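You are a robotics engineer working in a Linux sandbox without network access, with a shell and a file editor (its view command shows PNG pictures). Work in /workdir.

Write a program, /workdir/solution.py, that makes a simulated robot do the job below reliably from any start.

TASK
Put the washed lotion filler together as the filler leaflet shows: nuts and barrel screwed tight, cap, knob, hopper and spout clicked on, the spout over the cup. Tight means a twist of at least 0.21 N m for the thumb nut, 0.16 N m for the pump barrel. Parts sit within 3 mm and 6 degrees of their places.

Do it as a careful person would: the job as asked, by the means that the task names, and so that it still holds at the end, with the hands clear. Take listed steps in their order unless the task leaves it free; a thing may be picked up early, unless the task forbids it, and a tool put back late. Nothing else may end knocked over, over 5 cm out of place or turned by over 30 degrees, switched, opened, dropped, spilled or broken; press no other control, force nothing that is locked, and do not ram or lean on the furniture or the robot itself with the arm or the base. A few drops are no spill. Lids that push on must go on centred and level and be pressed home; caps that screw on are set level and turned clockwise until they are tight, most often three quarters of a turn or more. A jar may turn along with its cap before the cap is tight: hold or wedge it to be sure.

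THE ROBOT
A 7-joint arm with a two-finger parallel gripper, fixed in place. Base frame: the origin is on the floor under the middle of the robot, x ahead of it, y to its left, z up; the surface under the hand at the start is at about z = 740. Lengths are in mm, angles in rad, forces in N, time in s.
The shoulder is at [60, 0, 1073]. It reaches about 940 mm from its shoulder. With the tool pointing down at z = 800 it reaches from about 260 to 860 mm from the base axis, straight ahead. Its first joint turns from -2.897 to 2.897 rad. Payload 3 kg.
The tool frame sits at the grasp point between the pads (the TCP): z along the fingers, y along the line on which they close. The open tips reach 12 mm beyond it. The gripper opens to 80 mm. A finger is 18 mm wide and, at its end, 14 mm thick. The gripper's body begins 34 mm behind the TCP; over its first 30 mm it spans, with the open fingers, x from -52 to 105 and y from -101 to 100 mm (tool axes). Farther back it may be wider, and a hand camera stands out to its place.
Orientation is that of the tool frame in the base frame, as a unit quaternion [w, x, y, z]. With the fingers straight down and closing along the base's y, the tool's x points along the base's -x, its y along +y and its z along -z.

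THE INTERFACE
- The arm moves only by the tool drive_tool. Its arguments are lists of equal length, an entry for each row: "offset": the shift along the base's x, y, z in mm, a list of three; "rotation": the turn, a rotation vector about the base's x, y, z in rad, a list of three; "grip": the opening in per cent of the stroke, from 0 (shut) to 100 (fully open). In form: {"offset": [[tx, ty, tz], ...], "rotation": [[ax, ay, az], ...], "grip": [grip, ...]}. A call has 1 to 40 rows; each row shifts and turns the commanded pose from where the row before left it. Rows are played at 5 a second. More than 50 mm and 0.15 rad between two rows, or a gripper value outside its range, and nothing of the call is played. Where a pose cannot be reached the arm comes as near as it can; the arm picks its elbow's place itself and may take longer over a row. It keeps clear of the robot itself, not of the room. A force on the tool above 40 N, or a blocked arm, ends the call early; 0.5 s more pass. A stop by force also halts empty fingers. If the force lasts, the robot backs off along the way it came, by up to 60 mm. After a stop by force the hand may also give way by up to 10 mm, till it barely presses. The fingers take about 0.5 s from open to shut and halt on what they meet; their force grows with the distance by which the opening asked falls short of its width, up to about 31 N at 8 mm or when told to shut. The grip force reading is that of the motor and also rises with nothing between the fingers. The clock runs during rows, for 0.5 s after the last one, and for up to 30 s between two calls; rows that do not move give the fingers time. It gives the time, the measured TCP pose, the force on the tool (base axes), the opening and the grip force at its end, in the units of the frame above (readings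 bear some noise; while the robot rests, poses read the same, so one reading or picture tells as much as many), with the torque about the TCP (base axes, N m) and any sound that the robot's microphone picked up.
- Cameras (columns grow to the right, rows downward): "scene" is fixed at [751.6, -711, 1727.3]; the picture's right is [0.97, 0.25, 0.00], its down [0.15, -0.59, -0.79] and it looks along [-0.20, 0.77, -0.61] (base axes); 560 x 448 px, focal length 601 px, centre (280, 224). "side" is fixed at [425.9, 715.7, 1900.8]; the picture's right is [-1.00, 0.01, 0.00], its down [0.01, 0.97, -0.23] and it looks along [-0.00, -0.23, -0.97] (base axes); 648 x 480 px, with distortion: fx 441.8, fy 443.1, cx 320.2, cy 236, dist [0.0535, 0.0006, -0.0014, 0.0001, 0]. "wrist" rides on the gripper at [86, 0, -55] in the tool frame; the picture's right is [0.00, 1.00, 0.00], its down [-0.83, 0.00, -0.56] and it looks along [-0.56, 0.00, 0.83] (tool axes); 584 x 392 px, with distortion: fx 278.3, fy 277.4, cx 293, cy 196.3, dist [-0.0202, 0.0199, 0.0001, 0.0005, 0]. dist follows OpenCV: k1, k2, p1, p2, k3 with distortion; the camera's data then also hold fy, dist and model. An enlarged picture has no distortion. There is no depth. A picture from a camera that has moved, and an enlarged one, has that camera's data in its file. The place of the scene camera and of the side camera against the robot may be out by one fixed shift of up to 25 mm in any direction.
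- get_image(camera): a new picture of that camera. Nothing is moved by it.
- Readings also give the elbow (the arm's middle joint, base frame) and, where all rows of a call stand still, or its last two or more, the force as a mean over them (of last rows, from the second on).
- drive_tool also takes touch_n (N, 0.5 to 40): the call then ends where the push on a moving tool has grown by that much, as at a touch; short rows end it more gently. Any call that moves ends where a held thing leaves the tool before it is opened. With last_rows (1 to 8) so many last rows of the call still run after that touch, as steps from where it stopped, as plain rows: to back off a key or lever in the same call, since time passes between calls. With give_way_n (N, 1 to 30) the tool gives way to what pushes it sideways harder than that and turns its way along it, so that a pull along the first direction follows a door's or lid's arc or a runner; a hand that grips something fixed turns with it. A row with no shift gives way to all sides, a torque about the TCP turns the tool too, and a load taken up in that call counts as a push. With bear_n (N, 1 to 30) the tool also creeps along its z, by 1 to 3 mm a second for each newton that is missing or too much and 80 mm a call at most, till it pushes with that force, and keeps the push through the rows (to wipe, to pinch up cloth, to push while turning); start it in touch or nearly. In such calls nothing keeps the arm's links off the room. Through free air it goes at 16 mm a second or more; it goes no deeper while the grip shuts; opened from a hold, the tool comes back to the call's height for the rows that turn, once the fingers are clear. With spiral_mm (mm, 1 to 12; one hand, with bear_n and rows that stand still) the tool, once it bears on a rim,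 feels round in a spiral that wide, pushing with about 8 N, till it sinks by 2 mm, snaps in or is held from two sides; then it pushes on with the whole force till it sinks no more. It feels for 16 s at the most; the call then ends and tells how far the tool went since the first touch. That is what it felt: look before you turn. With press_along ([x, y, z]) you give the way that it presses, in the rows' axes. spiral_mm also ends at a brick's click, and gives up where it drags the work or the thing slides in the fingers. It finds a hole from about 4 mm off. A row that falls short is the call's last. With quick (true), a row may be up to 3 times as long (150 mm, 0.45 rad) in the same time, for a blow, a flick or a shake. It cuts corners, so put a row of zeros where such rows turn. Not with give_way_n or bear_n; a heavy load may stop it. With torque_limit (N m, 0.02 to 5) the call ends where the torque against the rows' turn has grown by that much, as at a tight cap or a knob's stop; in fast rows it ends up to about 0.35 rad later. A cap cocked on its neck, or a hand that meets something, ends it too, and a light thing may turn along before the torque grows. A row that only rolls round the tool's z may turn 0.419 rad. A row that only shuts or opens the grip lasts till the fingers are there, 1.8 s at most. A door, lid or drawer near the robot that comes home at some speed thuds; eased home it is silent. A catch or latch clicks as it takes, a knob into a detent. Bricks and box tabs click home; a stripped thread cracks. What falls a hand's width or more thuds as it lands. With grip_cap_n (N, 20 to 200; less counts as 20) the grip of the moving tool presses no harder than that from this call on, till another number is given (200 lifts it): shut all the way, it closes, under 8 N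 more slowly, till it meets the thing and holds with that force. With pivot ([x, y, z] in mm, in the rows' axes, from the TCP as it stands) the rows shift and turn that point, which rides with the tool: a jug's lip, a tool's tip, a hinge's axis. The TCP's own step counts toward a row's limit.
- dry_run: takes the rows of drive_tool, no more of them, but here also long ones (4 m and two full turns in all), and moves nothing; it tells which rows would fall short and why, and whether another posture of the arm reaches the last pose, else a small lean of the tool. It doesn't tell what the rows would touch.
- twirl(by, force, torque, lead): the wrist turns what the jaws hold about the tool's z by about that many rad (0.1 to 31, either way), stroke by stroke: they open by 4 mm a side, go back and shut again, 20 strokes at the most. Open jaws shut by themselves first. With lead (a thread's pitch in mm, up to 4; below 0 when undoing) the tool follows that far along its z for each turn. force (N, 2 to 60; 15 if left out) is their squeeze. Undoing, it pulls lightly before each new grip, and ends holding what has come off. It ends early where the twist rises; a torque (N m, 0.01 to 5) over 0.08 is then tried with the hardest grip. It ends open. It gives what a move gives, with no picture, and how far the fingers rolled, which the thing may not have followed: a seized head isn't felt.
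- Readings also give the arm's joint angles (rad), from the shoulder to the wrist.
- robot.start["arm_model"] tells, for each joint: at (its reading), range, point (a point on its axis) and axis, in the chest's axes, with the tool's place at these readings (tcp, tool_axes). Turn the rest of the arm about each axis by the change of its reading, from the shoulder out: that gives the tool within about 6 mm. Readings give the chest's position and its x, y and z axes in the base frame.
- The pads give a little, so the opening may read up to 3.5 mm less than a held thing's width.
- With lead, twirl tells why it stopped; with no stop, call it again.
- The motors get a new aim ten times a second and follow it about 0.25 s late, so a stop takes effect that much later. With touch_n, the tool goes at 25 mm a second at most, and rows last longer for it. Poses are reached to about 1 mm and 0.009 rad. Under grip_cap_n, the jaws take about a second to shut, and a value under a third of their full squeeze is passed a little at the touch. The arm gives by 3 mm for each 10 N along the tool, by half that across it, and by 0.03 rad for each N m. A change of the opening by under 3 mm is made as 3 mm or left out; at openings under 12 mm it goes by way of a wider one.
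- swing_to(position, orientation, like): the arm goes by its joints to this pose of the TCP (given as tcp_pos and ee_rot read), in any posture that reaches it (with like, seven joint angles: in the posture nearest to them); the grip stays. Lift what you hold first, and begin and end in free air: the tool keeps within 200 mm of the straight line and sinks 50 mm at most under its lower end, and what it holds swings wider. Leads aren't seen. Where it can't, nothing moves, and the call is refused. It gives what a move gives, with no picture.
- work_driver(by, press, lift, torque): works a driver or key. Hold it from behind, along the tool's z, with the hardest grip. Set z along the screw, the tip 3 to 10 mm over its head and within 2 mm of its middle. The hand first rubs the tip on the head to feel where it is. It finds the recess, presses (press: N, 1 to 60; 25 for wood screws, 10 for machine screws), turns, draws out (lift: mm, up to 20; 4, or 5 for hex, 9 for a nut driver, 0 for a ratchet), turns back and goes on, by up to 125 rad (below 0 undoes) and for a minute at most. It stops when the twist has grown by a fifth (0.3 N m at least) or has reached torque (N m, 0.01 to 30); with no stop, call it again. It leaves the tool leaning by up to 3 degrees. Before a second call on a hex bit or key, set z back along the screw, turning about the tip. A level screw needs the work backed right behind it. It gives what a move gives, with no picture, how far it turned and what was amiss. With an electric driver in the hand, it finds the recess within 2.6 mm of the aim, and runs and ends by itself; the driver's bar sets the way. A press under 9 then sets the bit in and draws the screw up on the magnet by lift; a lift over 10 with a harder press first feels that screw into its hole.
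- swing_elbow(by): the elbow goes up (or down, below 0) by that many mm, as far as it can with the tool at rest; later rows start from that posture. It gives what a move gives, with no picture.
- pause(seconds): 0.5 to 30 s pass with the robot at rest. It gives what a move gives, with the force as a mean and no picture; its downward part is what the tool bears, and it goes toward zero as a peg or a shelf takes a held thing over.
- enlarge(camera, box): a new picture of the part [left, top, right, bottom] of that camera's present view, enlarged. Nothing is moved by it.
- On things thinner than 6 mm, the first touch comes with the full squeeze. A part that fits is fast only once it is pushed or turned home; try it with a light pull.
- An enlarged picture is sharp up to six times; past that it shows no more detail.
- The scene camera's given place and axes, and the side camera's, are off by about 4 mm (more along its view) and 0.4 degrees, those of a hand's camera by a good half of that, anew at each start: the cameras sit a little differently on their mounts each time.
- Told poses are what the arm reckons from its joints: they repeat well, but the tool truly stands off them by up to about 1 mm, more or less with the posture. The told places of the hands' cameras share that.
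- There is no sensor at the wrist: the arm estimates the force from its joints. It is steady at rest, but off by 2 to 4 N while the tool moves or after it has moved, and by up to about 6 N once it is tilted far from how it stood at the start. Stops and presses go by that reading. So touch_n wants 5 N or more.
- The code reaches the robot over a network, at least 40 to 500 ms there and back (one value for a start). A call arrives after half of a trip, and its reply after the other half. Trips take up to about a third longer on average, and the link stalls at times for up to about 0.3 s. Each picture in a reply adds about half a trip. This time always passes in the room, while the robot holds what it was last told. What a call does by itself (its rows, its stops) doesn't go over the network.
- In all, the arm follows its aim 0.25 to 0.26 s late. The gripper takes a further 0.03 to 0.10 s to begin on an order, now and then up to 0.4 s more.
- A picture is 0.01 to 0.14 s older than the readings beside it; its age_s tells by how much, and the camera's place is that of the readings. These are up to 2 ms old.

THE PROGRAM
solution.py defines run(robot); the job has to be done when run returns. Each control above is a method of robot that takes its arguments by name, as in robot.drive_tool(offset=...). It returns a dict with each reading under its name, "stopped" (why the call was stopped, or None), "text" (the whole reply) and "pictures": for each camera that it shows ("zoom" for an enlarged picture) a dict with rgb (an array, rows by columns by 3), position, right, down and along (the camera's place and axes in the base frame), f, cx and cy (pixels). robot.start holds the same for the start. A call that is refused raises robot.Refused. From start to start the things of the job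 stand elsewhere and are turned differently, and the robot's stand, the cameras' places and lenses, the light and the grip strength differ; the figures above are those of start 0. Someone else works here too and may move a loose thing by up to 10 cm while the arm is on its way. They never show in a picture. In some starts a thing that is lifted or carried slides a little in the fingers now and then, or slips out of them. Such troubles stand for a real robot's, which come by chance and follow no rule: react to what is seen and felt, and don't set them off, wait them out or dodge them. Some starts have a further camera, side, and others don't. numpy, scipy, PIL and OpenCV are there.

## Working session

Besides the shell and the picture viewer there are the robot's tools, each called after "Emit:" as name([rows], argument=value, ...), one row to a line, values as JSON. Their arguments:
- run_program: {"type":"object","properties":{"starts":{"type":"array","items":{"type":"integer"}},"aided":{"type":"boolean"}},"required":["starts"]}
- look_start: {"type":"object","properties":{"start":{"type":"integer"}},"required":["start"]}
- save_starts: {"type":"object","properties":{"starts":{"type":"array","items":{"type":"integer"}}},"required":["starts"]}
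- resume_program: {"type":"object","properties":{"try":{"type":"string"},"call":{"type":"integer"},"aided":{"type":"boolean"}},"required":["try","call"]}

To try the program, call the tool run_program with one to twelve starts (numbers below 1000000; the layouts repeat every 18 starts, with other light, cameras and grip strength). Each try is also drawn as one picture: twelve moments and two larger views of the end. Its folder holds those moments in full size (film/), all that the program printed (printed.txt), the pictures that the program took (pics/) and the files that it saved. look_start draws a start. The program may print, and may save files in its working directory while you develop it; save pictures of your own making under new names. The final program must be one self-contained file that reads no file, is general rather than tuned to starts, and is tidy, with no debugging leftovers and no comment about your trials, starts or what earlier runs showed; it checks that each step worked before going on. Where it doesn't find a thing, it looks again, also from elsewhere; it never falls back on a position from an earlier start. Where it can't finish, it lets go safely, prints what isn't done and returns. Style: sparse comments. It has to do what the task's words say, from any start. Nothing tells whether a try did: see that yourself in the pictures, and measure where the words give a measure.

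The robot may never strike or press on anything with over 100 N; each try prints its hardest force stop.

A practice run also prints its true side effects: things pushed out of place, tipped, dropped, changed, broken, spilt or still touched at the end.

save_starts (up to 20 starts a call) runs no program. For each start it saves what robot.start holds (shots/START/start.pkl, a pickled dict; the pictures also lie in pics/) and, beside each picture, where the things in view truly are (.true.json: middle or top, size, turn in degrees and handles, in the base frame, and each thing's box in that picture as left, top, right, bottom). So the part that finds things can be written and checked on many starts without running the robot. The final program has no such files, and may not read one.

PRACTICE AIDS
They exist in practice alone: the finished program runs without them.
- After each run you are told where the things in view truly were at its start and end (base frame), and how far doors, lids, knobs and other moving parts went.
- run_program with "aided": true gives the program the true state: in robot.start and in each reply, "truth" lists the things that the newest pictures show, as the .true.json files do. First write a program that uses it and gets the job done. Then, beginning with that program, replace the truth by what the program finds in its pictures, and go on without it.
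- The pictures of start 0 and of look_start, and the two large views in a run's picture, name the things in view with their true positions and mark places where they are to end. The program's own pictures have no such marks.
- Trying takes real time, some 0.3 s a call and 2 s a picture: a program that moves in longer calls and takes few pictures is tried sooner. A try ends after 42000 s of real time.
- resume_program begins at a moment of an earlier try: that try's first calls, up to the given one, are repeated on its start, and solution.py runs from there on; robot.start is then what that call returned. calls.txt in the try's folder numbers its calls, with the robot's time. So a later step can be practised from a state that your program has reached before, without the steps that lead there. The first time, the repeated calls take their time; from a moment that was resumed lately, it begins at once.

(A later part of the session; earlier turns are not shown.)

```bash
cd /workdir && cat dev/harness.py dev/dv.py dev/brief.py dev/p.sh dev/sub.py dev/diag.py dev/plantest.py; ls runs | tail -30
```

```text
import pickle,base64,zlib,sys,time,json,io,traceback
np.set_printoptions(precision=2,suppress=True,linewidth=200)
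STATE=pickle.loads(zlib.decompress(base64.b64decode(STATE))) if STATE else None
NAMES={'filler base':'base','valve block':'block','check valve':'valve','port cover':'cover','thumb nut':'nut','pump barrel':'barrel','barrel cap':'cap','dose collar':'collar','plunger knob':'knob','drip cup':'cup','hopper lid':'lid'}
class Tap:
    def __init__(self,robot):
        self.r=robot; self.n=STATE['call'] if STATE else 0; self.Refused=robot.Refused; self.start=dict(robot.start); self.clock=0; self.truth=robot.start.get('truth')
        if STATE:
            for k,v in STATE['start'].items(): self.start[k]=v
    def __getattr__(self,name):
        def f(**k):
            self.n+=1
            out=getattr(self.r,name)(**k)
            self.clock=out.get('clock',self.clock)
            if 'joint angles' in out: JOINTS.append((self.n,name,out['joint angles']))
            if out.get('truth'): self.truth=out['truth']
            st=out.get('stopped') or ''
            if st and 'as much as was asked' not in st or 'heard' in out or name=='drive_tool' and set(out)-set(SKIP)-PLAIN or 'bear_n' in k:
                log('   >',name,{a:b for a,b in k.items() if a not in('offset','rotation','grip')},'|',' '.join(l for l in out['text'].split('\n') if l.split(':')[0] not in SKIP)[:420])
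            return out
        return f
SKIP=('clock','tcp_pos','ee_rot','joint angles','elbow','chest position','chest axes','grasp_force','truth',"joints allow a turn about the tool's z of",'stops so far','ft_torque')
PLAIN={'stopped','text','ft_force','mean force','ft_torque','opening','pictures'}
LAG=False; VERBOSE=False; ONCE=False; TAP=None; MARKS={}; JOINTS=[]; FITS=[]; LOG=open('log.txt','w'); say=print
def log(*a): say(f'[{TAP.n} {TAP.clock:.0f}s]',*a,file=LOG,flush=True)
def print(*a): log('!!',*a); say(f'[{TAP.n}]',*a)
def show(T):
    return f'{T[:3,3]} z{T[:3,2]*100} yaw{np.degrees(bearing(T[:3,0])):.1f}'
def record(tag,name,T,views):
    FITS.append((tag,name,T.copy(),[(v.call,v.tool,v.mount.copy(),v.opening) for v in views]))
def mark(w,step):
    s=TAP.start; lens=s['pictures']['wrist']
    keep={k:s[k] for k in('arm_model','chest position','chest axes','tcp_pos')}
    keep['pictures']={'wrist':{**lens,'rgb':np.zeros(lens['rgb'].shape,np.uint8)}}
    plain=lambda o:{k:v for k,v in vars(o).items() if k not in('arm','scene','chain','robot','reading','planner','lens','hold','grasp','origin')}
    MARKS[step]=zlib.compress(pickle.dumps(dict(call=TAP.n,step=step,start=keep,worker=plain(w),scene=plain(w.scene),arm=plain(w.arm),joints=w.arm.joints,tool=w.arm.tool)))
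    log('== mark',step,f'cpu {time.process_time():.0f}'); dump()
def dump():
    pickle.dump(JOINTS,open('joints.pkl','wb'))
    pickle.dump(MARKS,open('marks.pkl','wb')); pickle.dump(FITS,open('fits.pkl','wb'))
def restore(w,robot):
    for k in('worker','scene','arm'): vars(w if k=='worker' else getattr(w,k)).update(STATE[k])
    w.arm.reading=robot.start
    if 'tcp_pos' not in robot.start: w.arm.rows([],rest=1)
def tell(*names):
    for t in TAP.truth or []:
        n=NAMES.get(t['name'],t['name'])
        if n in names: log('   truth',n,t['centre'],t['foot_top_z'],'yaw',t['yaw'],'tilt',t['tilt'],{k:v for k,v in t.items() if k not in('name','centre','size','yaw','tilt','foot_top_z','box')} or '')
def keep_view(view,picture):
    view.call=TAP.n
    pickle.dump(dict(f=picture['f'],cx=picture['cx'],cy=picture['cy'],png=cv2.imencode('.jpg',view.rgb,[cv2.IMWRITE_JPEG_QUALITY,97,cv2.IMWRITE_JPEG_SAMPLING_FACTOR,cv2.IMWRITE_JPEG_SAMPLING_FACTOR_444])[1],tool=view.tool,mount=view.mount.copy(),opening=view.opening),open(f'v{TAP.n:04d}.pkl','wb'))
import sys,glob,pickle,json,os
sys.path.insert(0,'/workdir')
from mont import mont
for f in sorted(glob.glob('/workdir/src/*.py')): exec(compile(open(f).read(),f,'exec'))
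np.set_printoptions(precision=2,suppress=True,linewidth=200)
def campose(p): return pose(p['position'],Rotation.from_matrix(np.array([p['right'],p['down'],p['along']]).T).as_matrix())
def load(run):
    d=pickle.load(open(f'/workdir/runs/{run}/data.pkl','rb')); s=d['start']
    told=inv(pose(s['tcp_pos'],Rotation.from_matrix(np.array(s['arm_model']['tool_axes']).T).as_matrix()))@campose(s['pictures']['wrist'])
    mount=told.copy(); V=[]
    for l in d['log']:
        v=View(l['pic'],campose(l['pic'])@inv(told),mount,l['opening']); v.tag=l['tag']; v.q=l['q']; V.append(v)
    return d,V,mount
def tpose(t):
    T=pose(t['centre'],rot(EZ*np.radians(t['yaw']))); T[2,3]=t['foot_top_z'][0]; return T
def draw(view,items,k=1.0,others=(),crop=True,fingers=True):
    im=cv2.resize(view.rgb,None,fx=k,fy=k,interpolation=cv2.INTER_CUBIC); P=[]
    for shape,T in items:
        t=Trace(view,shape,T,others,fingers)
        for p in (t.pixels+0.5)*k-0.5: cv2.circle(im,(int(p[0]*16),int(p[1]*16)),14,(255,0,255),-1,cv2.LINE_AA,4); P.append(p)
    if crop and P:
        P=np.array(P); lo=np.maximum(P.min(0)-25,0).astype(int); hi=(P.max(0)+25).astype(int); im=im[lo[1]:hi[1],lo[0]:hi[0]]
    return np.ascontiguousarray(im)
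def getview(run,call,tool=None,mount=None,opening=None):
    p=pickle.load(open(f'/workdir/runs/{run}/v{call:04d}.pkl','rb')); p['rgb']=cv2.imdecode(p['png'],1)
    v=View(p,p['tool'],p['mount'] if mount is None else mount,p['opening']); v.call=call; return v
def log(*a): pass
def record(*a): pass
def show(T): return f'{T[:3,3]} z{T[:3,2]*100} yaw{np.degrees(bearing(T[:3,0])):.1f}'
def fits(run): return pickle.load(open(f'/workdir/runs/{run}/fits.pkl','rb'))
def sheet(run,calls,out='/tmp/f.png',cols=3,k=1.0):
    F=fits(run); ims=[];lab=[]
    for c in calls:
        its=[f for f in F if any(v[0]==c for v in f[3])]
        if not its: print('no fit at',c); continue
        v=getview(run,*[v for v in its[-1][3] if v[0]==c][0]); last={f[1]:f[2] for f in its}
        ims.append(draw(v,[(shape_of(n),T) for n,T in last.items()],k,crop=False)); lab.append(f'{c} '+' '.join(last))
    mont(ims,out,cols,1.0,lab)
def load2(run):
    d=pickle.load(open(f'/workdir/runs/{run}/data.pkl','rb')); mount=d['told'].copy()
    return d,{k:[getview(run,c,mount=mount) for c in v] for k,v in d['tags'].items()},mount
RUNS=sorted(os.path.basename(os.path.dirname(f)) for f in glob.glob('/workdir/runs/02[2-4]_*/data.pkl'))
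NAMES={'filler base':'base','valve block':'block','check valve':'valve','port cover':'cover','thumb nut':'nut','pump barrel':'barrel','barrel cap':'cap','dose collar':'collar','plunger knob':'knob','drip cup':'cup','hopper lid':'lid'}
VERBOSE=False
def drawq(view,shape,T,k=1.0,others=()):
    im=cv2.resize(view.rgb,None,fx=k,fy=k,interpolation=cv2.INTER_CUBIC); t=Trace(view,shape,T,others)
    width=max(0.45*t.scale,1.1); t.search(2*width); q=(np.exp(-0.5*(t.found/width)**2)*np.minimum(t.trust/0.55,1)).max(1)
    P=(t.pixels+0.5)*k-0.5
    for p,a in zip(P,q): cv2.circle(im,(int(p[0]*16),int(p[1]*16)),22,(255,0,0) if a<.35 else (255,255,0) if a<.7 else (0,255,0),-1,cv2.LINE_AA,4)
    lo=np.maximum(P.min(0)-25,0).astype(int); hi=(P.max(0)+25).astype(int)
    return np.ascontiguousarray(im[lo[1]:hi[1],lo[0]:hi[0]])
import sys,re,glob,os
num=lambda s:[float(x) for x in re.findall(r'-?\d+\.?\d*(?:e-?\d+)?',s)]
for pat in sys.argv[1:]:
  for d in sorted(glob.glob(f'/workdir/runs/{pat}*'),key=lambda d:int(d.split('start')[1])):
    st=int(d.split('start')[1]); print('#####',os.path.basename(d),'layout',st%18); step=''; sinks=0; snaps=[]; last=''
    for l in open(d+'/log.txt'):
        l=re.sub(r' +',' ',l.rstrip()).replace('[ ','['); m=re.match(r'\[(\d+) (\d+)s\] ?(.*)',l)
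        if not m: print('    ',l[:150]); continue
        n,t=m[1],m[3].strip(); out=None
        if t.startswith('== mark'): step=' '.join(t.split()[2:-2]); continue
        if t.startswith('!!') or t.startswith('SHORT') or t.startswith('doubtful'): out=t
        elif t.startswith('survey') and 'stray 19 missing []' not in t: out=t
        elif t.startswith('calibrated') and num(t)[-1]<0.8: out=t
        elif t.startswith('plan'):
            if ' seat ' not in t or float(t.split('merit ')[1][:4])<0.2: out=re.sub(r'array|\(|\)|z\[.*?\]','',t)
        elif t.startswith('>'):
            if 'passed its limit' in t: out='FORCE '+re.search(r'limit at \d+ N',t)[0]+' '+t[2:40]
            elif 'heard' in t and 'heard: snap' not in t: out='HEARD '+t.split('heard:')[1][:60]
            elif 'stopped' in t and not re.search('twist at the wrist rose|sank and bears|as much as was asked',t): out=t[2:14]+t[t.index('stopped'):]
        elif t.startswith('sink'):
            if num(t)[0]>=1.6 or num(t)[0]<-2.2: out=t
        elif t.startswith('pressed'):
            v=num(t); snaps.append(f'{step}:{v[3]:.0f}'+('' if 'snap' in t else '(no)'))
        elif t.startswith('in hand'):
            v=num(t.split('[',1)[1])
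            if max(map(abs,v[:3]))>1.8 or max(map(abs,v[3:6]))>4 or v[6]<0.7: out=t
        elif t.startswith('sight'):
            v=num(t.split('moved')[1])
            if max(map(abs,v[:3]))>4 or v[3]<0.68: out=t
        elif t.startswith('target'):
            v=num(t.split('moved')[1])
            if max(map(abs,v[:3]))>3 or v[4]<0.65: out=t
        elif t.startswith('confirm'):
            v=num(t.split('[',1)[1])
            if max(map(abs,v[:3]))>2 or abs(v[5])>1.5 or v[6]<0.65: out=t
        elif t.startswith('gripped'):
            v=num(t.split('off')[1])
            if max(map(abs,v[:3]))>2.7: out=t
        elif t.startswith('twirl'): last=t
        if t.startswith('confirm') and last: snaps.append(f'{step}:{num(last)[0]:.0f}rad'); last=''
        if out: print(f' {n} {step}:',out[:int(os.environ.get('W',170))])
    print('   ',' '.join(snaps),'|',open(d+'/printed.txt').read().strip().split('\n')[-1][:80])
#!/bin/bash
# print a run's log compactly: p.sh run [from-pattern] [to-pattern]
sed 's/the force on the tool changed by as much.*/TOUCH/; s/ft_force/F/; s/ft_torque/M/; s/  */ /g; s/\[ /[/g' /workdir/runs/$1/log.txt | cut -c1-${W:-200} | sed -n "/${2:-.}/,/${3:-ZZZZ}/p"
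def sub(path,a,b,cnt=1):
    path='/workdir/src/'+path; s=open(path).read(); assert a in s,(path,a); open(path,'w').write(s.replace(a,b,cnt))
def between(path,a,b,new):
    path='/workdir/src/'+path; s=open(path).read(); i=s.index(a); j=s.index(b,i+1) if b else len(s); open(path,'w').write(s[:i]+new+s[j:])
__name__='x'; exec(open('/workdir/dev/plantest.py').read())
import zlib
def frommark(run,step):
    m=pickle.loads(zlib.decompress(pickle.load(open(f'/workdir/runs/{run}/marks.pkl','rb'))[step]))
    arm=FakeArm(); arm.chain=Chain(m['start']); arm.mount=m['arm']['mount']; sc=Scene(); vars(sc).update(m['scene']); arm.tool=m['tool']; arm.joints=m['joints']
    return arm,sc,Planner(arm,sc),[s for s in STEPS if s.name==step][0]
def upto(run,name):
    if run not in S: return frommark(run,name)
    arm,sc,pl=setup(run)
    for st in STEPS:
        if st.name==name: return arm,sc,pl,st
        sc.places[st.name]=st.seat.at(sc)
def diag(run,name,where='here',top=8,flt=lambda h:True,put={}):
    arm,sc,pl,st=upto(run,name); sc.places.update(put); site=Site(sc.places[name],rise=15.) if where=='here' else st.seat; T=site.at(sc,site.rest); rows=[]
    for h in holds(kind_of(name)):
        if not flt(h): continue
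        for s in spins_of(kind_of(name),T):
            t=T@s@h.T; e=ease(t)
            if not e: continue
            way=np.array([t,shifted(t,EZ*(site.rise-site.rest+20))]+[backed(t,d) for d in (25,50,75)]); q,r=arm.chain.solve(way); hand,f=pl.room(way,q,h.opening,[name],site.target)
            R=h.T[:3,:3]; lean=np.arccos(-R[2,2])
            worst=min((HAND_BOXES.distance(apply(inv(t),sc.cloud([n]))),n) for n in sc.places if n!=name); fw=min((finger_boxes(round(h.opening)).distance(apply(inv(t),sc.cloud([n]))),n) for n in sc.places if n!=name)
            rows.append((min(hand.min()/3,f.min(),r.min()*30+1,3)+e,f'p{h.T[:3,3].round()} lean {lean:.2f} tz{t[:3,2]} op{h.opening-h.width:.0f} ease {e:.2f} reach {r.min():.2f} hand {hand.min():.0f} ({worst[1]} {worst[0]:.0f}) fing {f.min():.1f} ({fw[1]} {fw[0]:.0f})'))
    print(run,name,where,show(T),len(rows))
    for r in sorted(rows,key=lambda r:-r[0])[:top]: print('   ',r[1])
def lying(p,z): z=unit(z); return pose(p,np.c_[EZ,np.cross(z,EZ),z])
exec(open('/workdir/dev/dv.py').read())
import time
S=pickle.load(open('/workdir/dev/scenes.pkl','rb'))
class FakeArm: astray=0
def setup(run):
    arm=FakeArm(); arm.chain=Chain(S[run]['start']); arm.mount=S[run]['mount']; sc=Scene(); sc.places={k:v.copy() for k,v in S[run]['places'].items()}; sc.furnish()
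    return arm,sc,Planner(arm,sc)
def simulate(run,rng=None,routes=True):
    global log
    arm,sc,pl=setup(run); out=[]; t0=time.time()
    def log(tag,name,merit,where=None,hold=None):
        if hold is None: out.append(f'{name} 0'); return
        m=float(merit[6:])
        if m>0.3 and where=='seat': return
        out.append(f'{name} {merit[6:]}'+('' if where=='seat' else ' port' if 'cover' in where else ' park')+(f' l{hold[1]}' if hold[1] else '')+(f' op{min(hold[2]):.0f}' if min(hold[2])<11 else '')+(f' x{hold[0][0]:.0f}' if abs(hold[0][0])>10 else '')+(f' tube{-hold[0][1]:.0f}' if hold[0][1]<-12 and name=='spout' else ''))
    job=Job.__new__(Job); job.arm,job.scene,job.planner,job.built=arm,sc,pl,[]
    def goto(T,opening,load=None):
        if routes:
            try: pl.route(T,opening,load)
            except Failed: out.append('NOROUTE')
        arm.tool=T; arm.joints=arm.chain.solve(T[None])[0][0]
    moved=set()
    def carry(name,first,site,last):
        if rng is not None and name not in moved and rng.random()<0.5:
            moved.add(name); displace(sc,name,rng); return False
        T=sc.places[name]@first.spin@first.hold.T; goto(backed(T,75),first.opening); sc.places.pop(name); arm.tool=shifted(T,EZ*35)
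        goto(site.at(sc,site.rise+20)@last.spin@last.hold.T,last.hold.width,(shape_of(name),inv(last.hold.T)))
        sc.places[name]=site.at(sc)@last.spin; arm.tool=backed(site.at(sc,site.rest)@last.spin@last.hold.T,75); arm.joints=arm.chain.solve(arm.tool[None])[0][0]; return True
    job.carry=carry; job.let_go=lambda:0; job.stand_clear=lambda:0; job.press=lambda f:0
    arm.tool=pose(heading(1.)*660+EZ*1100,fingers_down(1+np.pi/2,-0.6)); arm.joints=arm.chain.solve(arm.tool[None])[0][0]
    def drag(name):
        T=sc.places[name]
        if np.linalg.norm(T[:2,3])<780: return False
        sc.places[name]=shifted(T,-np.sign(T[:3,0]@T[:3,3])*T[:3,0]*70); out.append(f'DRAG {np.linalg.norm(T[:2,3]):.0f}'); return True
    job.drag_near=drag
    for st in STEPS:
        t=time.time()
        try: job.bring(st)
        except Failed as e:
            out.append('FAILED '+str(e)); pickle.dump((run,st.name,sc.places),open(f'/tmp/fail_{run}_{st.name}_{int(t)%100000}.pkl','wb')); out.append(str(int(t)%100000))
        job.built.append(st.name)
        if time.time()-t>15: out.append(f'({st.name} {time.time()-t:.0f}s)')
        sc.places[st.name]=st.seat.at(sc)
    print(int(run.split('start')[1])%18,f'{time.time()-t0:.0f}s',' | '.join(out),flush=True)
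def displace(sc,name,rng):
    old=sc.places.pop(name); shape=shape_of(name); P=sc.cloud(list(sc.places))
    for _ in range(200):
        T=turned(shifted(old,heading(rng.uniform(0,7))*rng.uniform(40,100)),EZ*rng.uniform(-.5,.5),apply(old,shape.middle)); skin=apply(T,shape.skin); fl=sc.floor(skin)
        if fl.max()>TRAY or np.ptp(fl)>0 or np.linalg.norm(T[:2,3])>max(800,np.linalg.norm(old[:2,3])): continue
        T=shape.rested(T,fl[0]); skin=apply(T,shape.skin)
        if cKDTree(np.vstack([P,sc.fence])[:,:2]).query(skin[:,:2])[0].min()>8: sc.places[name]=T; return
    sc.places[name]=old
if __name__=='__main__':
    runs=[a for a in sys.argv[1:] if a in S] or list(S); opt=dict(a.split('=') for a in sys.argv[1:] if '=' in a)
    if 'half' in opt: runs=runs[int(opt['half'])::2]
    for run in runs: simulate(run,np.random.default_rng([int(opt['seed']),int(run.split('start')[1])]) if 'seed' in opt else None)
023_start23
023_start24
023_start26
023_start30
023_start31
023_start33
023_start35
024_start31
024_start35
025_start0
026_start0
027_start0
028_start0
029_start18
029_start19
029_start20
029_start21
030_start20
031_start37
031_start39
031_start40
031_start43
031_start44
031_start45
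031_start46
031_start47
031_start48
031_start49
031_start50
031_start52
```

```bash
cd /workdir && W=260 dev/p.sh 031_start37 "mark gasket" | head -90
```

```text
[118 202s] == mark gasket cpu 27
[119 205s] travel [295.69 475.57 1080. ] tops [974. 1080.] miss [0.27 0.71] astray 3
[120 206s] plan gasket merit 0.25 seat (array([45., 0., 9.]), 0.0, [7.0, 12.0], [0.25])
[122 213s] travel [43.69 752.52 836.77] tops [1074. 905.] miss [0.63 0.55] astray 50
[123 213s] sight gasket [70.47 717.44 752.63] z[0. 0. 100.] yaw-53.8 moved [0.21 1.24 -0.14] score 1.00 seen 0.61
[125 216s] sight gasket [70.51 717.45 752.61] z[0. 0. 100.] yaw-53.8 moved [0.04 0. -0.02] score 1.00 seen 0.60
[126 218s] trim [1.04 0.72 0. ] [2.12 -2.9 -1.5 ]
[127 220s] trim [0.34 -0.08 0. ] [-2.09 2.86 0.28]
[129 223s] gripped gasket 49.6 29.6 off [0.06 -0.14 -1.18] [-1.3 -0.84 2.6 ]
[131 225s] in hand gasket [0.16 -0.04 0.18] [-0.18 0.34 0.03] score 0.97 seen 0.57
[133 230s] travel [402.7 587.32 844.17] tops [817. 844.] miss [1.61 0.57] astray 1
[137 235s] travel [444.84 453.82 874.17] tops [883. 883.] miss [0.99 0.7 ] astray 1
[138 235s] target base [8. 76. 20.] [50. -58. 50.] moved [0.24 0.17 -0.22] yaw -162.55 score 0.92 seen 0.30
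[141 241s] travel [395.38 511.66 843.95] tops [884. 884.] miss [0.82 0.64] astray 3
[142 241s] in hand gasket [-0.02 -0.01 0.01] [-0.11 -0.05 -0. ] score 0.97 seen 0.57
[143 242s] trim [0.76 -0.17 0. ] [1.66 0.52 3.79]
[144 244s] trim [-0.44 0.03 0. ] [1.68 0.53 -6.4 ]
[145 245s] trim [0.26 0.03 0. ] [0.07 0.02 3.78]
[146 247s] sink gap -0.19 off [-0.39 0.14] [-1.6 -1. 3.4]
[150 252s] confirm gasket [-0.01 -0.17 -0.28] [-0.02 -0. -0.12] score 0.98 seen 0.51
[150 252s] truth gasket [352.0, 498.0, 781.0] [779.0, 783.0] yaw -163.0 tilt 0 
[150 252s] == mark cover cpu 29
[150 252s] plan cover merit 0.75 seat (array([0. , 0. , 14.55]), 0.2, [12.0, 12.0], [0.75])
[153 261s] travel [115.76 772.02 840.87] tops [905. 905.] miss [0.36 0.27] astray 50
[154 261s] sight cover [108.98 786.59 752.45] z[0. 0. 100.] yaw117.1 moved [0.04 1.32 -0.36] score 0.94 seen 0.82
[156 264s] sight cover [108.99 786.49 752.45] z[0. 0. 100.] yaw117.1 moved [0.01 -0.1 -0. ] score 0.92 seen 0.82
[157 266s] trim [0.6 -0.78 -0.2 ] [0.3 -0.58 6.1 ]
[158 268s] trim [-0.21 0.13 0.04] [-0.88 1.72 -2.6 ]
[160 271s] gripped cover 49.8 29.1 off [-0.22 0.39 -0.17] [-0.07 0.32 1.23]
[162 273s] in hand cover [0.11 -0.02 0.12] [-0.11 -0.02 0.11] score 0.90 seen 0.78
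[163 277s] travel [359.93 573.86 850.53] tops [804. 851.] miss [1.09 0.41] astray 93
[165 279s] travel [344.81 422.29 880.53] tops [853. 881.] miss [0.74 0.18] astray 79
[166 279s] target base [8. 76. 20.] [-8. -76. 50.] moved [-1.22 -2.5 -0.18] yaw -162.38 score 0.84 seen 0.18
[167 281s] travel [351.26 495.61 850.36] tops [875. 850.] miss [0.61 0.39] astray 95
[168 281s] in hand cover [-0. -0.02 0. ] [-0. -0. -0.01] score 0.92 seen 0.78
[169 282s] trim [-0.19 0.29 0. ] [0.91 0.29 1.54]
[171 286s] > drive_tool {'touch_n': 7} | F: [-3.4, -0.2, -1.6] opening: 49.8 stopped in row 5: TOUCH
[171 286s] sink gap -0.67 off [0.37 0.13] [-3.4 -0.2 -1.6]
[172 287s] > drive_tool {} | F: [-3.3, 7.3, -0.6] opening: 49.8 stopped in row 2: the force on the tool passed its limit at 524 N (the readings are from after the stop); the commanded pose is now the measured one
[175 292s] confirm cover [-0.34 -3.66 -0.54] [0.22 -0.05 0.15] score 0.87 seen 0.80
[175 292s] truth cover [352.0, 501.0, 796.0] [783.0, 809.0] yaw -162.0 tilt 0 
[175 292s] !! cover: the cover does not sit in its place
[177 298s] travel [330.79 451.86 1080. ] tops [880. 1080.] miss [2.19 0.41] astray 16
[179 305s] travel [-114.61 649.97 1100. ] tops [1080. 1100.] miss [0.39 0.49] astray 37
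[181 307s] travel [36.63 658.98 1100. ] tops [1100. 1100.] miss [0.54 0.62] astray 29
[183 309s] travel [185.94 633.27 1100. ] tops [1099. 1100.] miss [0.52 0.32] astray 22
[185 312s] travel [325.46 574.18 1100. ] tops [1100. 1100.] miss [0.62 0.45] astray 15
[187 314s] travel [447.82 484.83 1100. ] tops [1099. 1100.] miss [0.84 0.47] astray 6
[189 316s] travel [546.58 369.94 1100. ] tops [1100. 1100.] miss [1.04 0.3 ] astray 1
[191 318s] travel [616.54 235.54 1100. ] tops [1100. 1100.] miss [0.74 0.33] astray 4
[193 320s] travel [654.01 88.74 1100. ] tops [1100. 1100.] miss [0.37 0.33] astray 8
[195 322s] travel [657.01 -62.74 1100. ] tops [1100. 1100.] miss [0.92 0.51] astray 12
[197 324s] travel [625.39 -210.91 1100. ] tops [1100. 1100.] miss [0.56 0.4 ] astray 18
[199 327s] travel [560.82 -347.97 1100. ] tops [1100. 1100.] miss [0.43 0.11] astray 24
[201 329s] travel [466.69 -466.69 1100. ] tops [1101. 1100.] miss [0.97 0.42] astray 36
[202 329s] survey: stray [] missing []
[203 338s] travel [396.37 -395.59 1080. ] tops [1099. 1080.] miss [1.22 0.43] astray 22
[204 340s] plan cover merit 0.68 seat (array([0., 0., 13.]), 0.0, [12.0, 12.0], [0.68])
[206 350s] travel [350.01 500.57 870.27] tops [1077. 905.] miss [0.86 0.46] astray 89
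[207 350s] sight cover [351.56 501.55 782.53] z[0.09 0.02 100. ] yaw-162.3 moved [1.96 1.04 0.26] score 0.89 seen 0.81
[209 353s] sight cover [351.74 501.57 782.29] z[-0.08 -0.14 100. ] yaw-162.2 moved [0.19 0.02 -0.24] score 0.89 seen 0.81
[210 355s] trim [0.28 0.56 0. ] [3.18 1.02 0.73]
[211 356s] trim [0.68 0.46 0. ] [3.47 1.11 -1.25]
[212 357s] trim [-0.12 -0.14 -0. ] [-4.35 -1.39 0.72]
[214 361s] gripped cover 49.8 29.2 off [-0.13 0.07 -1.3 ] [-2.47 0.4 1.54]
[216 363s] in hand cover [0.19 -0.01 -0.01] [0.15 0.23 -0.1 ] score 0.92 seen 0.57
[219 367s] travel [343.73 419.84 847.56] tops [849. 849.] miss [1.14 0.5 ] astray 80
[221 369s] travel [301.48 553.31 847.56] tops [847. 848.] miss [1.45 0.25] astray 93
[222 369s] target base [-7. -76. 20.] [-50. 58. 20.] moved [1.17 -0.19 -0.15] yaw -162.95 score 0.41 seen 0.34
[222 369s] !! cover: the base is not where it was
[226 375s] travel [351.79 501.58 828.98] tops [849. 849.] miss [1.43 0.22] astray 95
[227 377s] trim [0.72 0.24 0. ] [2.56 3.43 0. ]
[228 378s] trim [0.02 0.04 0. ] [0.89 1.15 0. ]
[229 380s] > drive_tool {'touch_n': 7} | F: [-2.4, -1.3, -0.1] opening: 49.8 stopped in row 6: TOUCH
[233 388s] travel [321.46 458.55 1080. ] tops [908. 1080.] miss [0.5 0.61] astray 36
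[235 395s] travel [-114.61 649.97 1100. ] tops [1081. 1100.] miss [0.71 0.36] astray 36
[237 397s] travel [36.63 658.98 1100. ] tops [1099. 1100.] miss [0.47 0.47] astray 30
[239 399s] travel [185.94 633.27 1100. ] tops [1100. 1100.] miss [0.47 0.43] astray 22
[241 401s] travel [325.46 574.18 1100. ] tops [1100. 1100.] miss [0.42 0.37] astray 12
[243 404s] travel [447.82 484.83 1100. ] tops [1100. 1100.] miss [0.9 0.28] astray 6
[245 406s] travel [546.58 369.94 1100. ] tops [1100. 1100.] miss [0.74 0.28] astray 2
[247 408s] travel [616.54 235.54 1100. ] tops [1100. 1100.] miss [0.6 0.41] astray 4
[249 410s] travel [654.01 88.74 1100. ] tops [1100. 1100.] miss [1.03 0.52] astray 8
[251 412s] travel [657.01 -62.74 1100. ] tops [1100. 1100.] miss [1.15 0.42] astray 12
[253 414s] travel [625.39 -210.91 1100. ] tops [1100. 1100.] miss [1.21 0.53] astray 19
[255 416s] travel [560.82 -347.97 1100. ] tops [1099. 1100.] miss [1.27 0.18] astray 26
[257 419s] travel [466.69 -466.69 1100. ] tops [1101. 1100.] miss [1.46 0.52] astray 33
[258 419s] survey: stray [] missing []
[259 426s] travel [395.37 -396.59 1080. ] tops [1099. 1080.] miss [1.89 0.41] astray 20
[260 428s] plan cover merit 0.88 seat (array([0., 0., 13.]), 0.0, [12.0, 12.0], [0.88])
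```

```bash
cd /workdir && W=260 dev/p.sh 031_start44 "mark gasket" "mark nut 1"; W=260 dev/p.sh 031_start50 "mark gasket" | head -70
```

```text
[120 246s] == mark gasket cpu 28
[120 246s] plan gasket merit 0.92 seat (array([0., 0., 9.]), 0.0, [12.0, 12.0], [0.92])
[123 255s] travel [119.76 698.25 836.95] tops [905. 905.] miss [1.28 0.47] astray 27
[124 255s] sight gasket [120.33 698.58 753.23] z[0. 0. 100.] yaw131.1 moved [0.57 0.33 0.29] score 1.00 seen 0.80
[126 259s] sight gasket [120.43 698.63 753.16] z[0. 0. 100.] yaw131.1 moved [0.09 0.06 -0.07] score 0.98 seen 0.79
[127 262s] trim [-0.31 -0.13 0. ] [2.94 -3.37 -2.02]
[129 266s] gripped gasket 49.6 30.9 off [0.16 0.17 -1.29] [-0.32 0.5 0.54]
[131 268s] in hand gasket [0.13 -0.09 -0.1 ] [0.05 -0.12 0.13] score 0.93 seen 0.56
[133 274s] travel [312.66 443.39 843.11] tops [836. 843.] miss [0.98 0.57] astray 4
[135 277s] travel [213.02 489.99 843.11] tops [843. 843.] miss [1.33 0.75] astray 1
[136 277s] target base [24. -44. 20.] [-76. 2. 20.] moved [0.11 -0.2 0.43] yaw 64.87 score 0.87 seen 0.31
[137 279s] travel [289.24 487.3 843.54] tops [842. 844.] miss [1.12 0.56] astray 3
[138 279s] in hand gasket [-0.02 0.02 0.01] [0.08 -0. 0.03] score 0.96 seen 0.56
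[139 282s] trim [-0.12 0.32 0. ] [1.28 2.73 -4.95]
[140 284s] trim [0.08 0.22 0. ] [-1.25 -2.68 5.02]
[141 285s] trim [-0.02 -0.08 0. ] [0.63 1.34 -4.96]
[142 288s] sink gap -0.15 off [0.42 0.26] [0.9 -0.7 0.5]
[146 294s] confirm gasket [-0.26 -0.44 -0. ] [0.01 -0.07 -0.03] score 0.99 seen 0.62
[146 294s] truth gasket [289.0, 486.0, 781.0] [779.0, 783.0] yaw -115.0 tilt 0 
[146 294s] == mark cover cpu 30
[146 294s] plan cover merit 0.90 seat (array([0., 0., 13.]), 0.0, [12.0, 12.0], [0.9])
[149 303s] travel [178.52 749.64 840.92] tops [905. 905.] miss [0.74 0.96] astray 22
[150 303s] sight cover [179.09 749.58 752.97] z[0. 0. 100.] yaw-48.9 moved [0.57 -0.06 0.05] score 0.92 seen 0.84
[152 307s] sight cover [179.15 749.7 752.75] z[0. 0. 100.] yaw-48.9 moved [0.06 0.12 -0.22] score 0.88 seen 0.84
[153 310s] trim [-0.16 0.12 0. ] [-1.09 1.25 -1.91]
[155 314s] gripped cover 49.8 31.2 off [-0.07 -0.26 -1.15] [-0.13 -1.03 0.29]
[157 316s] in hand cover [-0.07 -0.06 0.14] [-0.19 -0.2 0.15] score 0.89 seen 0.56
[159 323s] travel [365.43 484.64 848.02] tops [840. 848.] miss [1.01 0.88] astray 63
[161 326s] travel [238.59 543.9 848.02] tops [847. 848.] miss [1.54 0.57] astray 66
[162 326s] target base [76. -2. 20.] [-51. 57. 20.] moved [0.11 0.19 0.05] yaw 64.87 score 0.82 seen 0.34
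[163 329s] travel [289.42 487.28 848.07] tops [847. 848.] miss [1.57 0.61] astray 61
[164 329s] in hand cover [-0. 0.01 -0.03] [-0.01 -0.03 0. ] score 0.90 seen 0.56
[165 331s] trim [0.05 -0.32 0. ] [-0.58 -1.24 0.4 ]
[167 335s] > drive_tool {'touch_n': 7} | F: [0.5, 0.3, -4.3] opening: 49.8 stopped in row 5: the force on the tool passed its limit at 392 N (the readings are from after the stop); the commanded pose is now the measured one
[167 335s] sink gap 3.41 off [1.98 0.75] [0.5 0.3 -4.3]
[168 337s] > drive_tool {'touch_n': 12} | F: [0.8, 0.7, -1.3] opening: 50.1 stopped in row 5: the force on the tool passed its limit at 45 N (the readings are from after the stop); the commanded pose is now the measured one
[168 337s] sink gap 0.81 off [2.48 0.85] [0.8 0.7 -1.3]
[172 344s] confirm cover [1.25 -2.14 -0.85] [0.1 0.13 -0.38] score 0.87 seen 0.80
[172 344s] truth cover [291.0, 488.0, 796.0] [783.0, 809.0] yaw 64.0 tilt 0 
[172 344s] == mark nut 1 cpu 31
[119 210s] == mark gasket cpu 27
[119 210s] plan gasket merit 0.92 seat (array([0., 0., 9.]), 0.0, [12.0, 12.0], [0.92])
[122 219s] travel [62.59 661.92 836.82] tops [905. 905.] miss [1.22 0.69] astray 18
[123 219s] sight gasket [63.42 662.28 752.91] z[0. 0. 100.] yaw137.1 moved [0.83 0.36 0.1 ] score 1.00 seen 0.79
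[125 222s] sight gasket [63.35 662.28 753.05] z[0. 0. 100.] yaw137.1 moved [-0.07 -0. 0.14] score 0.97 seen 0.79
[126 224s] trim [-0.04 0.99 0. ] [0.54 -0.5 -0.3 ]
[127 226s] trim [0.26 -0.01 0. ] [0.83 -0.77 -0.3 ]
[129 229s] gripped gasket 49.8 40.9 off [0.19 -0.03 -1.03] [-2.11 0.48 1.98]
[131 231s] in hand gasket [-0.15 -0.05 -0.36] [-0.06 0.16 0.08] score 0.98 seen 0.56
[134 238s] travel [414.02 517.08 843.57] tops [856. 856.] miss [1.5 0.43] astray 7
[136 240s] travel [335.27 440.28 843.57] tops [842. 844.] miss [1.25 0.43] astray 8
[137 240s] target base [50. 6. 20.] [-29. -70. 20.] moved [0.36 0.08 0.2 ] yaw -45.69 score 0.87 seen 0.35
[138 242s] travel [364.77 510.74 843.77] tops [843. 844.] miss [1. 0.35] astray 7
[139 242s] in hand gasket [0.11 0.01 3.32] [-0.06 0.07 -0.09] score 0.96 seen 0.57
[140 244s] trim [0.27 -0.21 0. ] [1.89 -1.93 -2.74]
[141 246s] > drive_tool {'touch_n': 7} | F: [-1.4, 1.1, 2.9] opening: 49.4 stopped in row 7: TOUCH
[141 246s] sink gap 6.63 off [-0.38 0.59] [-1.4 1.1 2.9]
[142 247s] sink gap -0.27 off [-0.3 0.3] [-0.2 2.5 0.9]
[146 253s] confirm gasket [-0.7 0.19 -0.16] [0.01 0.03 0.16] score 0.95 seen 0.55
[146 253s] truth gasket [366.0, 509.0, 781.0] [779.0, 783.0] yaw -46.0 tilt 0 
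[146 253s] == mark cover cpu 28
[146 253s] plan cover merit 0.94 seat (array([0., 0., 13.]), 0.0, [12.0, 12.0], [0.94])
[149 262s] travel [115.72 718.89 840.8 ] tops [905. 905.] miss [1.11 0.36] astray 23
[150 262s] sight cover [116.58 719.3 752.57] z[0. 0. 100.] yaw-42.9 moved [0.86 0.41 -0.23] score 0.93 seen 0.84
[152 265s] sight cover [116.53 719.31 752.59] z[0. 0. 100.] yaw-42.9 moved [-0.05 0.01 0.02] score 0.91 seen 0.84
[153 267s] trim [0.64 -0.38 0. ] [0. 0. 4.02]
[154 268s] trim [0.24 -0.28 0. ] [0.54 -0.5 -4.16]
[156 272s] gripped cover 49.8 41.1 off [0.36 0.04 0.26] [-2.4 1.14 0.47]
[158 274s] in hand cover [0.06 -0.07 0.2 ] [-0.22 0.37 0.33] score 0.90 seen 0.58
[161 281s] travel [335.58 440.54 849.72] tops [860. 860.] miss [1.03 0.35] astray 11
[163 284s] travel [435.44 538.66 849.72] tops [850. 850.] miss [0.92 0.35] astray 11
[164 284s] target base [-29. -70. 20.] [71. 28. 20.] moved [-0.07 -0.09 0. ] yaw -45.68 score 0.90 seen 0.35
[165 286s] travel [364.41 510.91 849.73] tops [850. 850.] miss [0.93 0.36] astray 13
[166 286s] in hand cover [-0. -0.02 0.04] [-0.04 0.03 0.02] score 0.90 seen 0.58
[167 287s] trim [0.32 -0.62 0. ] [0.37 -0.37 0.98]
[168 289s] trim [0.32 -0.62 0. ] [-0.18 0.18 0.98]
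[169 290s] trim [0.32 -0.22 0. ] [0.37 -0.37 0.98]
[171 294s] > drive_tool {'touch_n': 7} | F: [-0.3, 0.6, -1.3] opening: 49.8 stopped in row 3: TOUCH
[171 294s] sink gap 4.35 off [-0.51 -0.02] [-0.3 0.6 -1.3]
[173 296s] > drive_tool {'touch_n': 12} | F: [0.7, 1.1, -3.4] opening: 49.8 stopped in row 6: TOUCH
[173 296s] sink gap 4.35 off [-0.27 -0.01] [0.7 1.1 -3.4]
[174 300s] > drive_tool {'bear_n': 9, 'spiral_mm': 3} | F: [-0.4, 1.4, -1.3] mean force: [-1.28, -1.26, 3.48] opening: 49.8 the tool went since the first touch: [0.7, 1.0, -5.5] stopped in row 3: the force on the tool passed its limit at 40 N (the readings are
[175 301s] sink gap -1.03 off [1.11 0.95] [-1.5 -0.2 3.6]
[179 307s] confirm cover [1.24 1.19 -0.96] [-0.07 0.03 -0.73] score 0.86 seen 0.80
[179 307s] truth cover [368.0, 508.0, 796.0] [783.0, 809.0] yaw -47.0 tilt 0 
[179 307s] == mark nut 1 cpu 30
[179 307s] plan nut 1 merit 0.86 seat (array([0., 0., 15.]), 0.0, [12.0, 12.0], [0.86])
[182 316s] travel [30.31 547.65 835.01] tops [905. 905.] miss [0.95 0.92] astray 29
[183 316s] sight nut 1 [30.67 548.45 745.4 ] z[0. 0. 100.] yaw7.9 moved [0.36 0.81 0.39] score 0.89 seen 1.00
[185 319s] sight nut 1 [30.54 548.58 745.11] z[0. 0. 100.] yaw7.9 moved [-0.13 0.13 -0.29] score 0.87 seen 1.00
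[186 321s] trim [-1.39 -0.89 0. ] [3.78 -7.6 0. ]
[187 323s] trim [-0.59 -0.39 0. ] [2.53 1.26 0. ]
[188 324s] trim [-0.59 -0.09 0. ] [2.53 1.26 0. ]
[190 328s] gripped nut 1 29.3 41.1 off [0.22 -0.06 0.01] [-2.24 -1.17 2.44]
[192 330s] in hand nut 1 [-0.18 -0.28 -0.14] [-0.77 -0.26 -0. ] score 0.87 seen 0.80
[193 333s] travel [224.97 613.07 850.43] tops [799. 850.] miss [0.47 0.39] astray 3
[195 336s] travel [364.96 611.41 850.43] tops [850. 850.] miss [1.28 0.4 ] astray 2
[196 336s] target base [-70. 31. 20.] [70. 29. 20.] moved [-1.68 -3.06 0.79] yaw -45.68 score 0.54 seen 0.12
[197 338s] travel [292.93 579.18 851.22] tops [851. 851.] miss [1.03 0.48] astray 1
[198 338s] in hand nut 1 [0.01 0.01 -0.03] [-0.82 -0.15 -0. ] score 0.86 seen 0.80
[199 339s] trim [0.02 -0.69 0. ] [-2.7 -0.26 0. ]
[200 341s] trim [0.32 -0.19 0. ] [-4.09 1.15 0. ]
[201 342s] > drive_tool {'touch_n': 7} | F: [-3.3, -0.2, 1.8] opening: 29.3 stopped in row 3: TOUCH
[201 342s] sink gap 12.97 off [0.07 0.43] [-3.3 -0.2 1.8]
[202 344s] > drive_tool {'touch_n': 12} | F: [-2.0, -0.1, 0.6] opening: 28.9 stopped in row 2: TOUCH
[202 344s] sink gap 12.57 off [0.27 0.73] [-2. -0.1 0.6]
[203 361s] > drive_tool {'bear_n': 9, 'spiral_mm': 3} | F: [0.3, -6.2, 9.1] mean force: [-0.83, -1.24, 8.59] opening: 28.9 the tool went since the first touch: [-4.2, 2.2, -0.7]
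[204 362s] > drive_tool {'touch_n': 12} | F: [-2.3, 0.5, 0.7] opening: 28.9 stopped in row 2: TOUCH
[204 362s] sink gap 11.57 off [-5.4 4.11] [-2.3 0.5 0.7]
[209 370s] travel [223.3 610.02 851.18] tops [866. 866.] miss [2.2 1.74] astray 8
```

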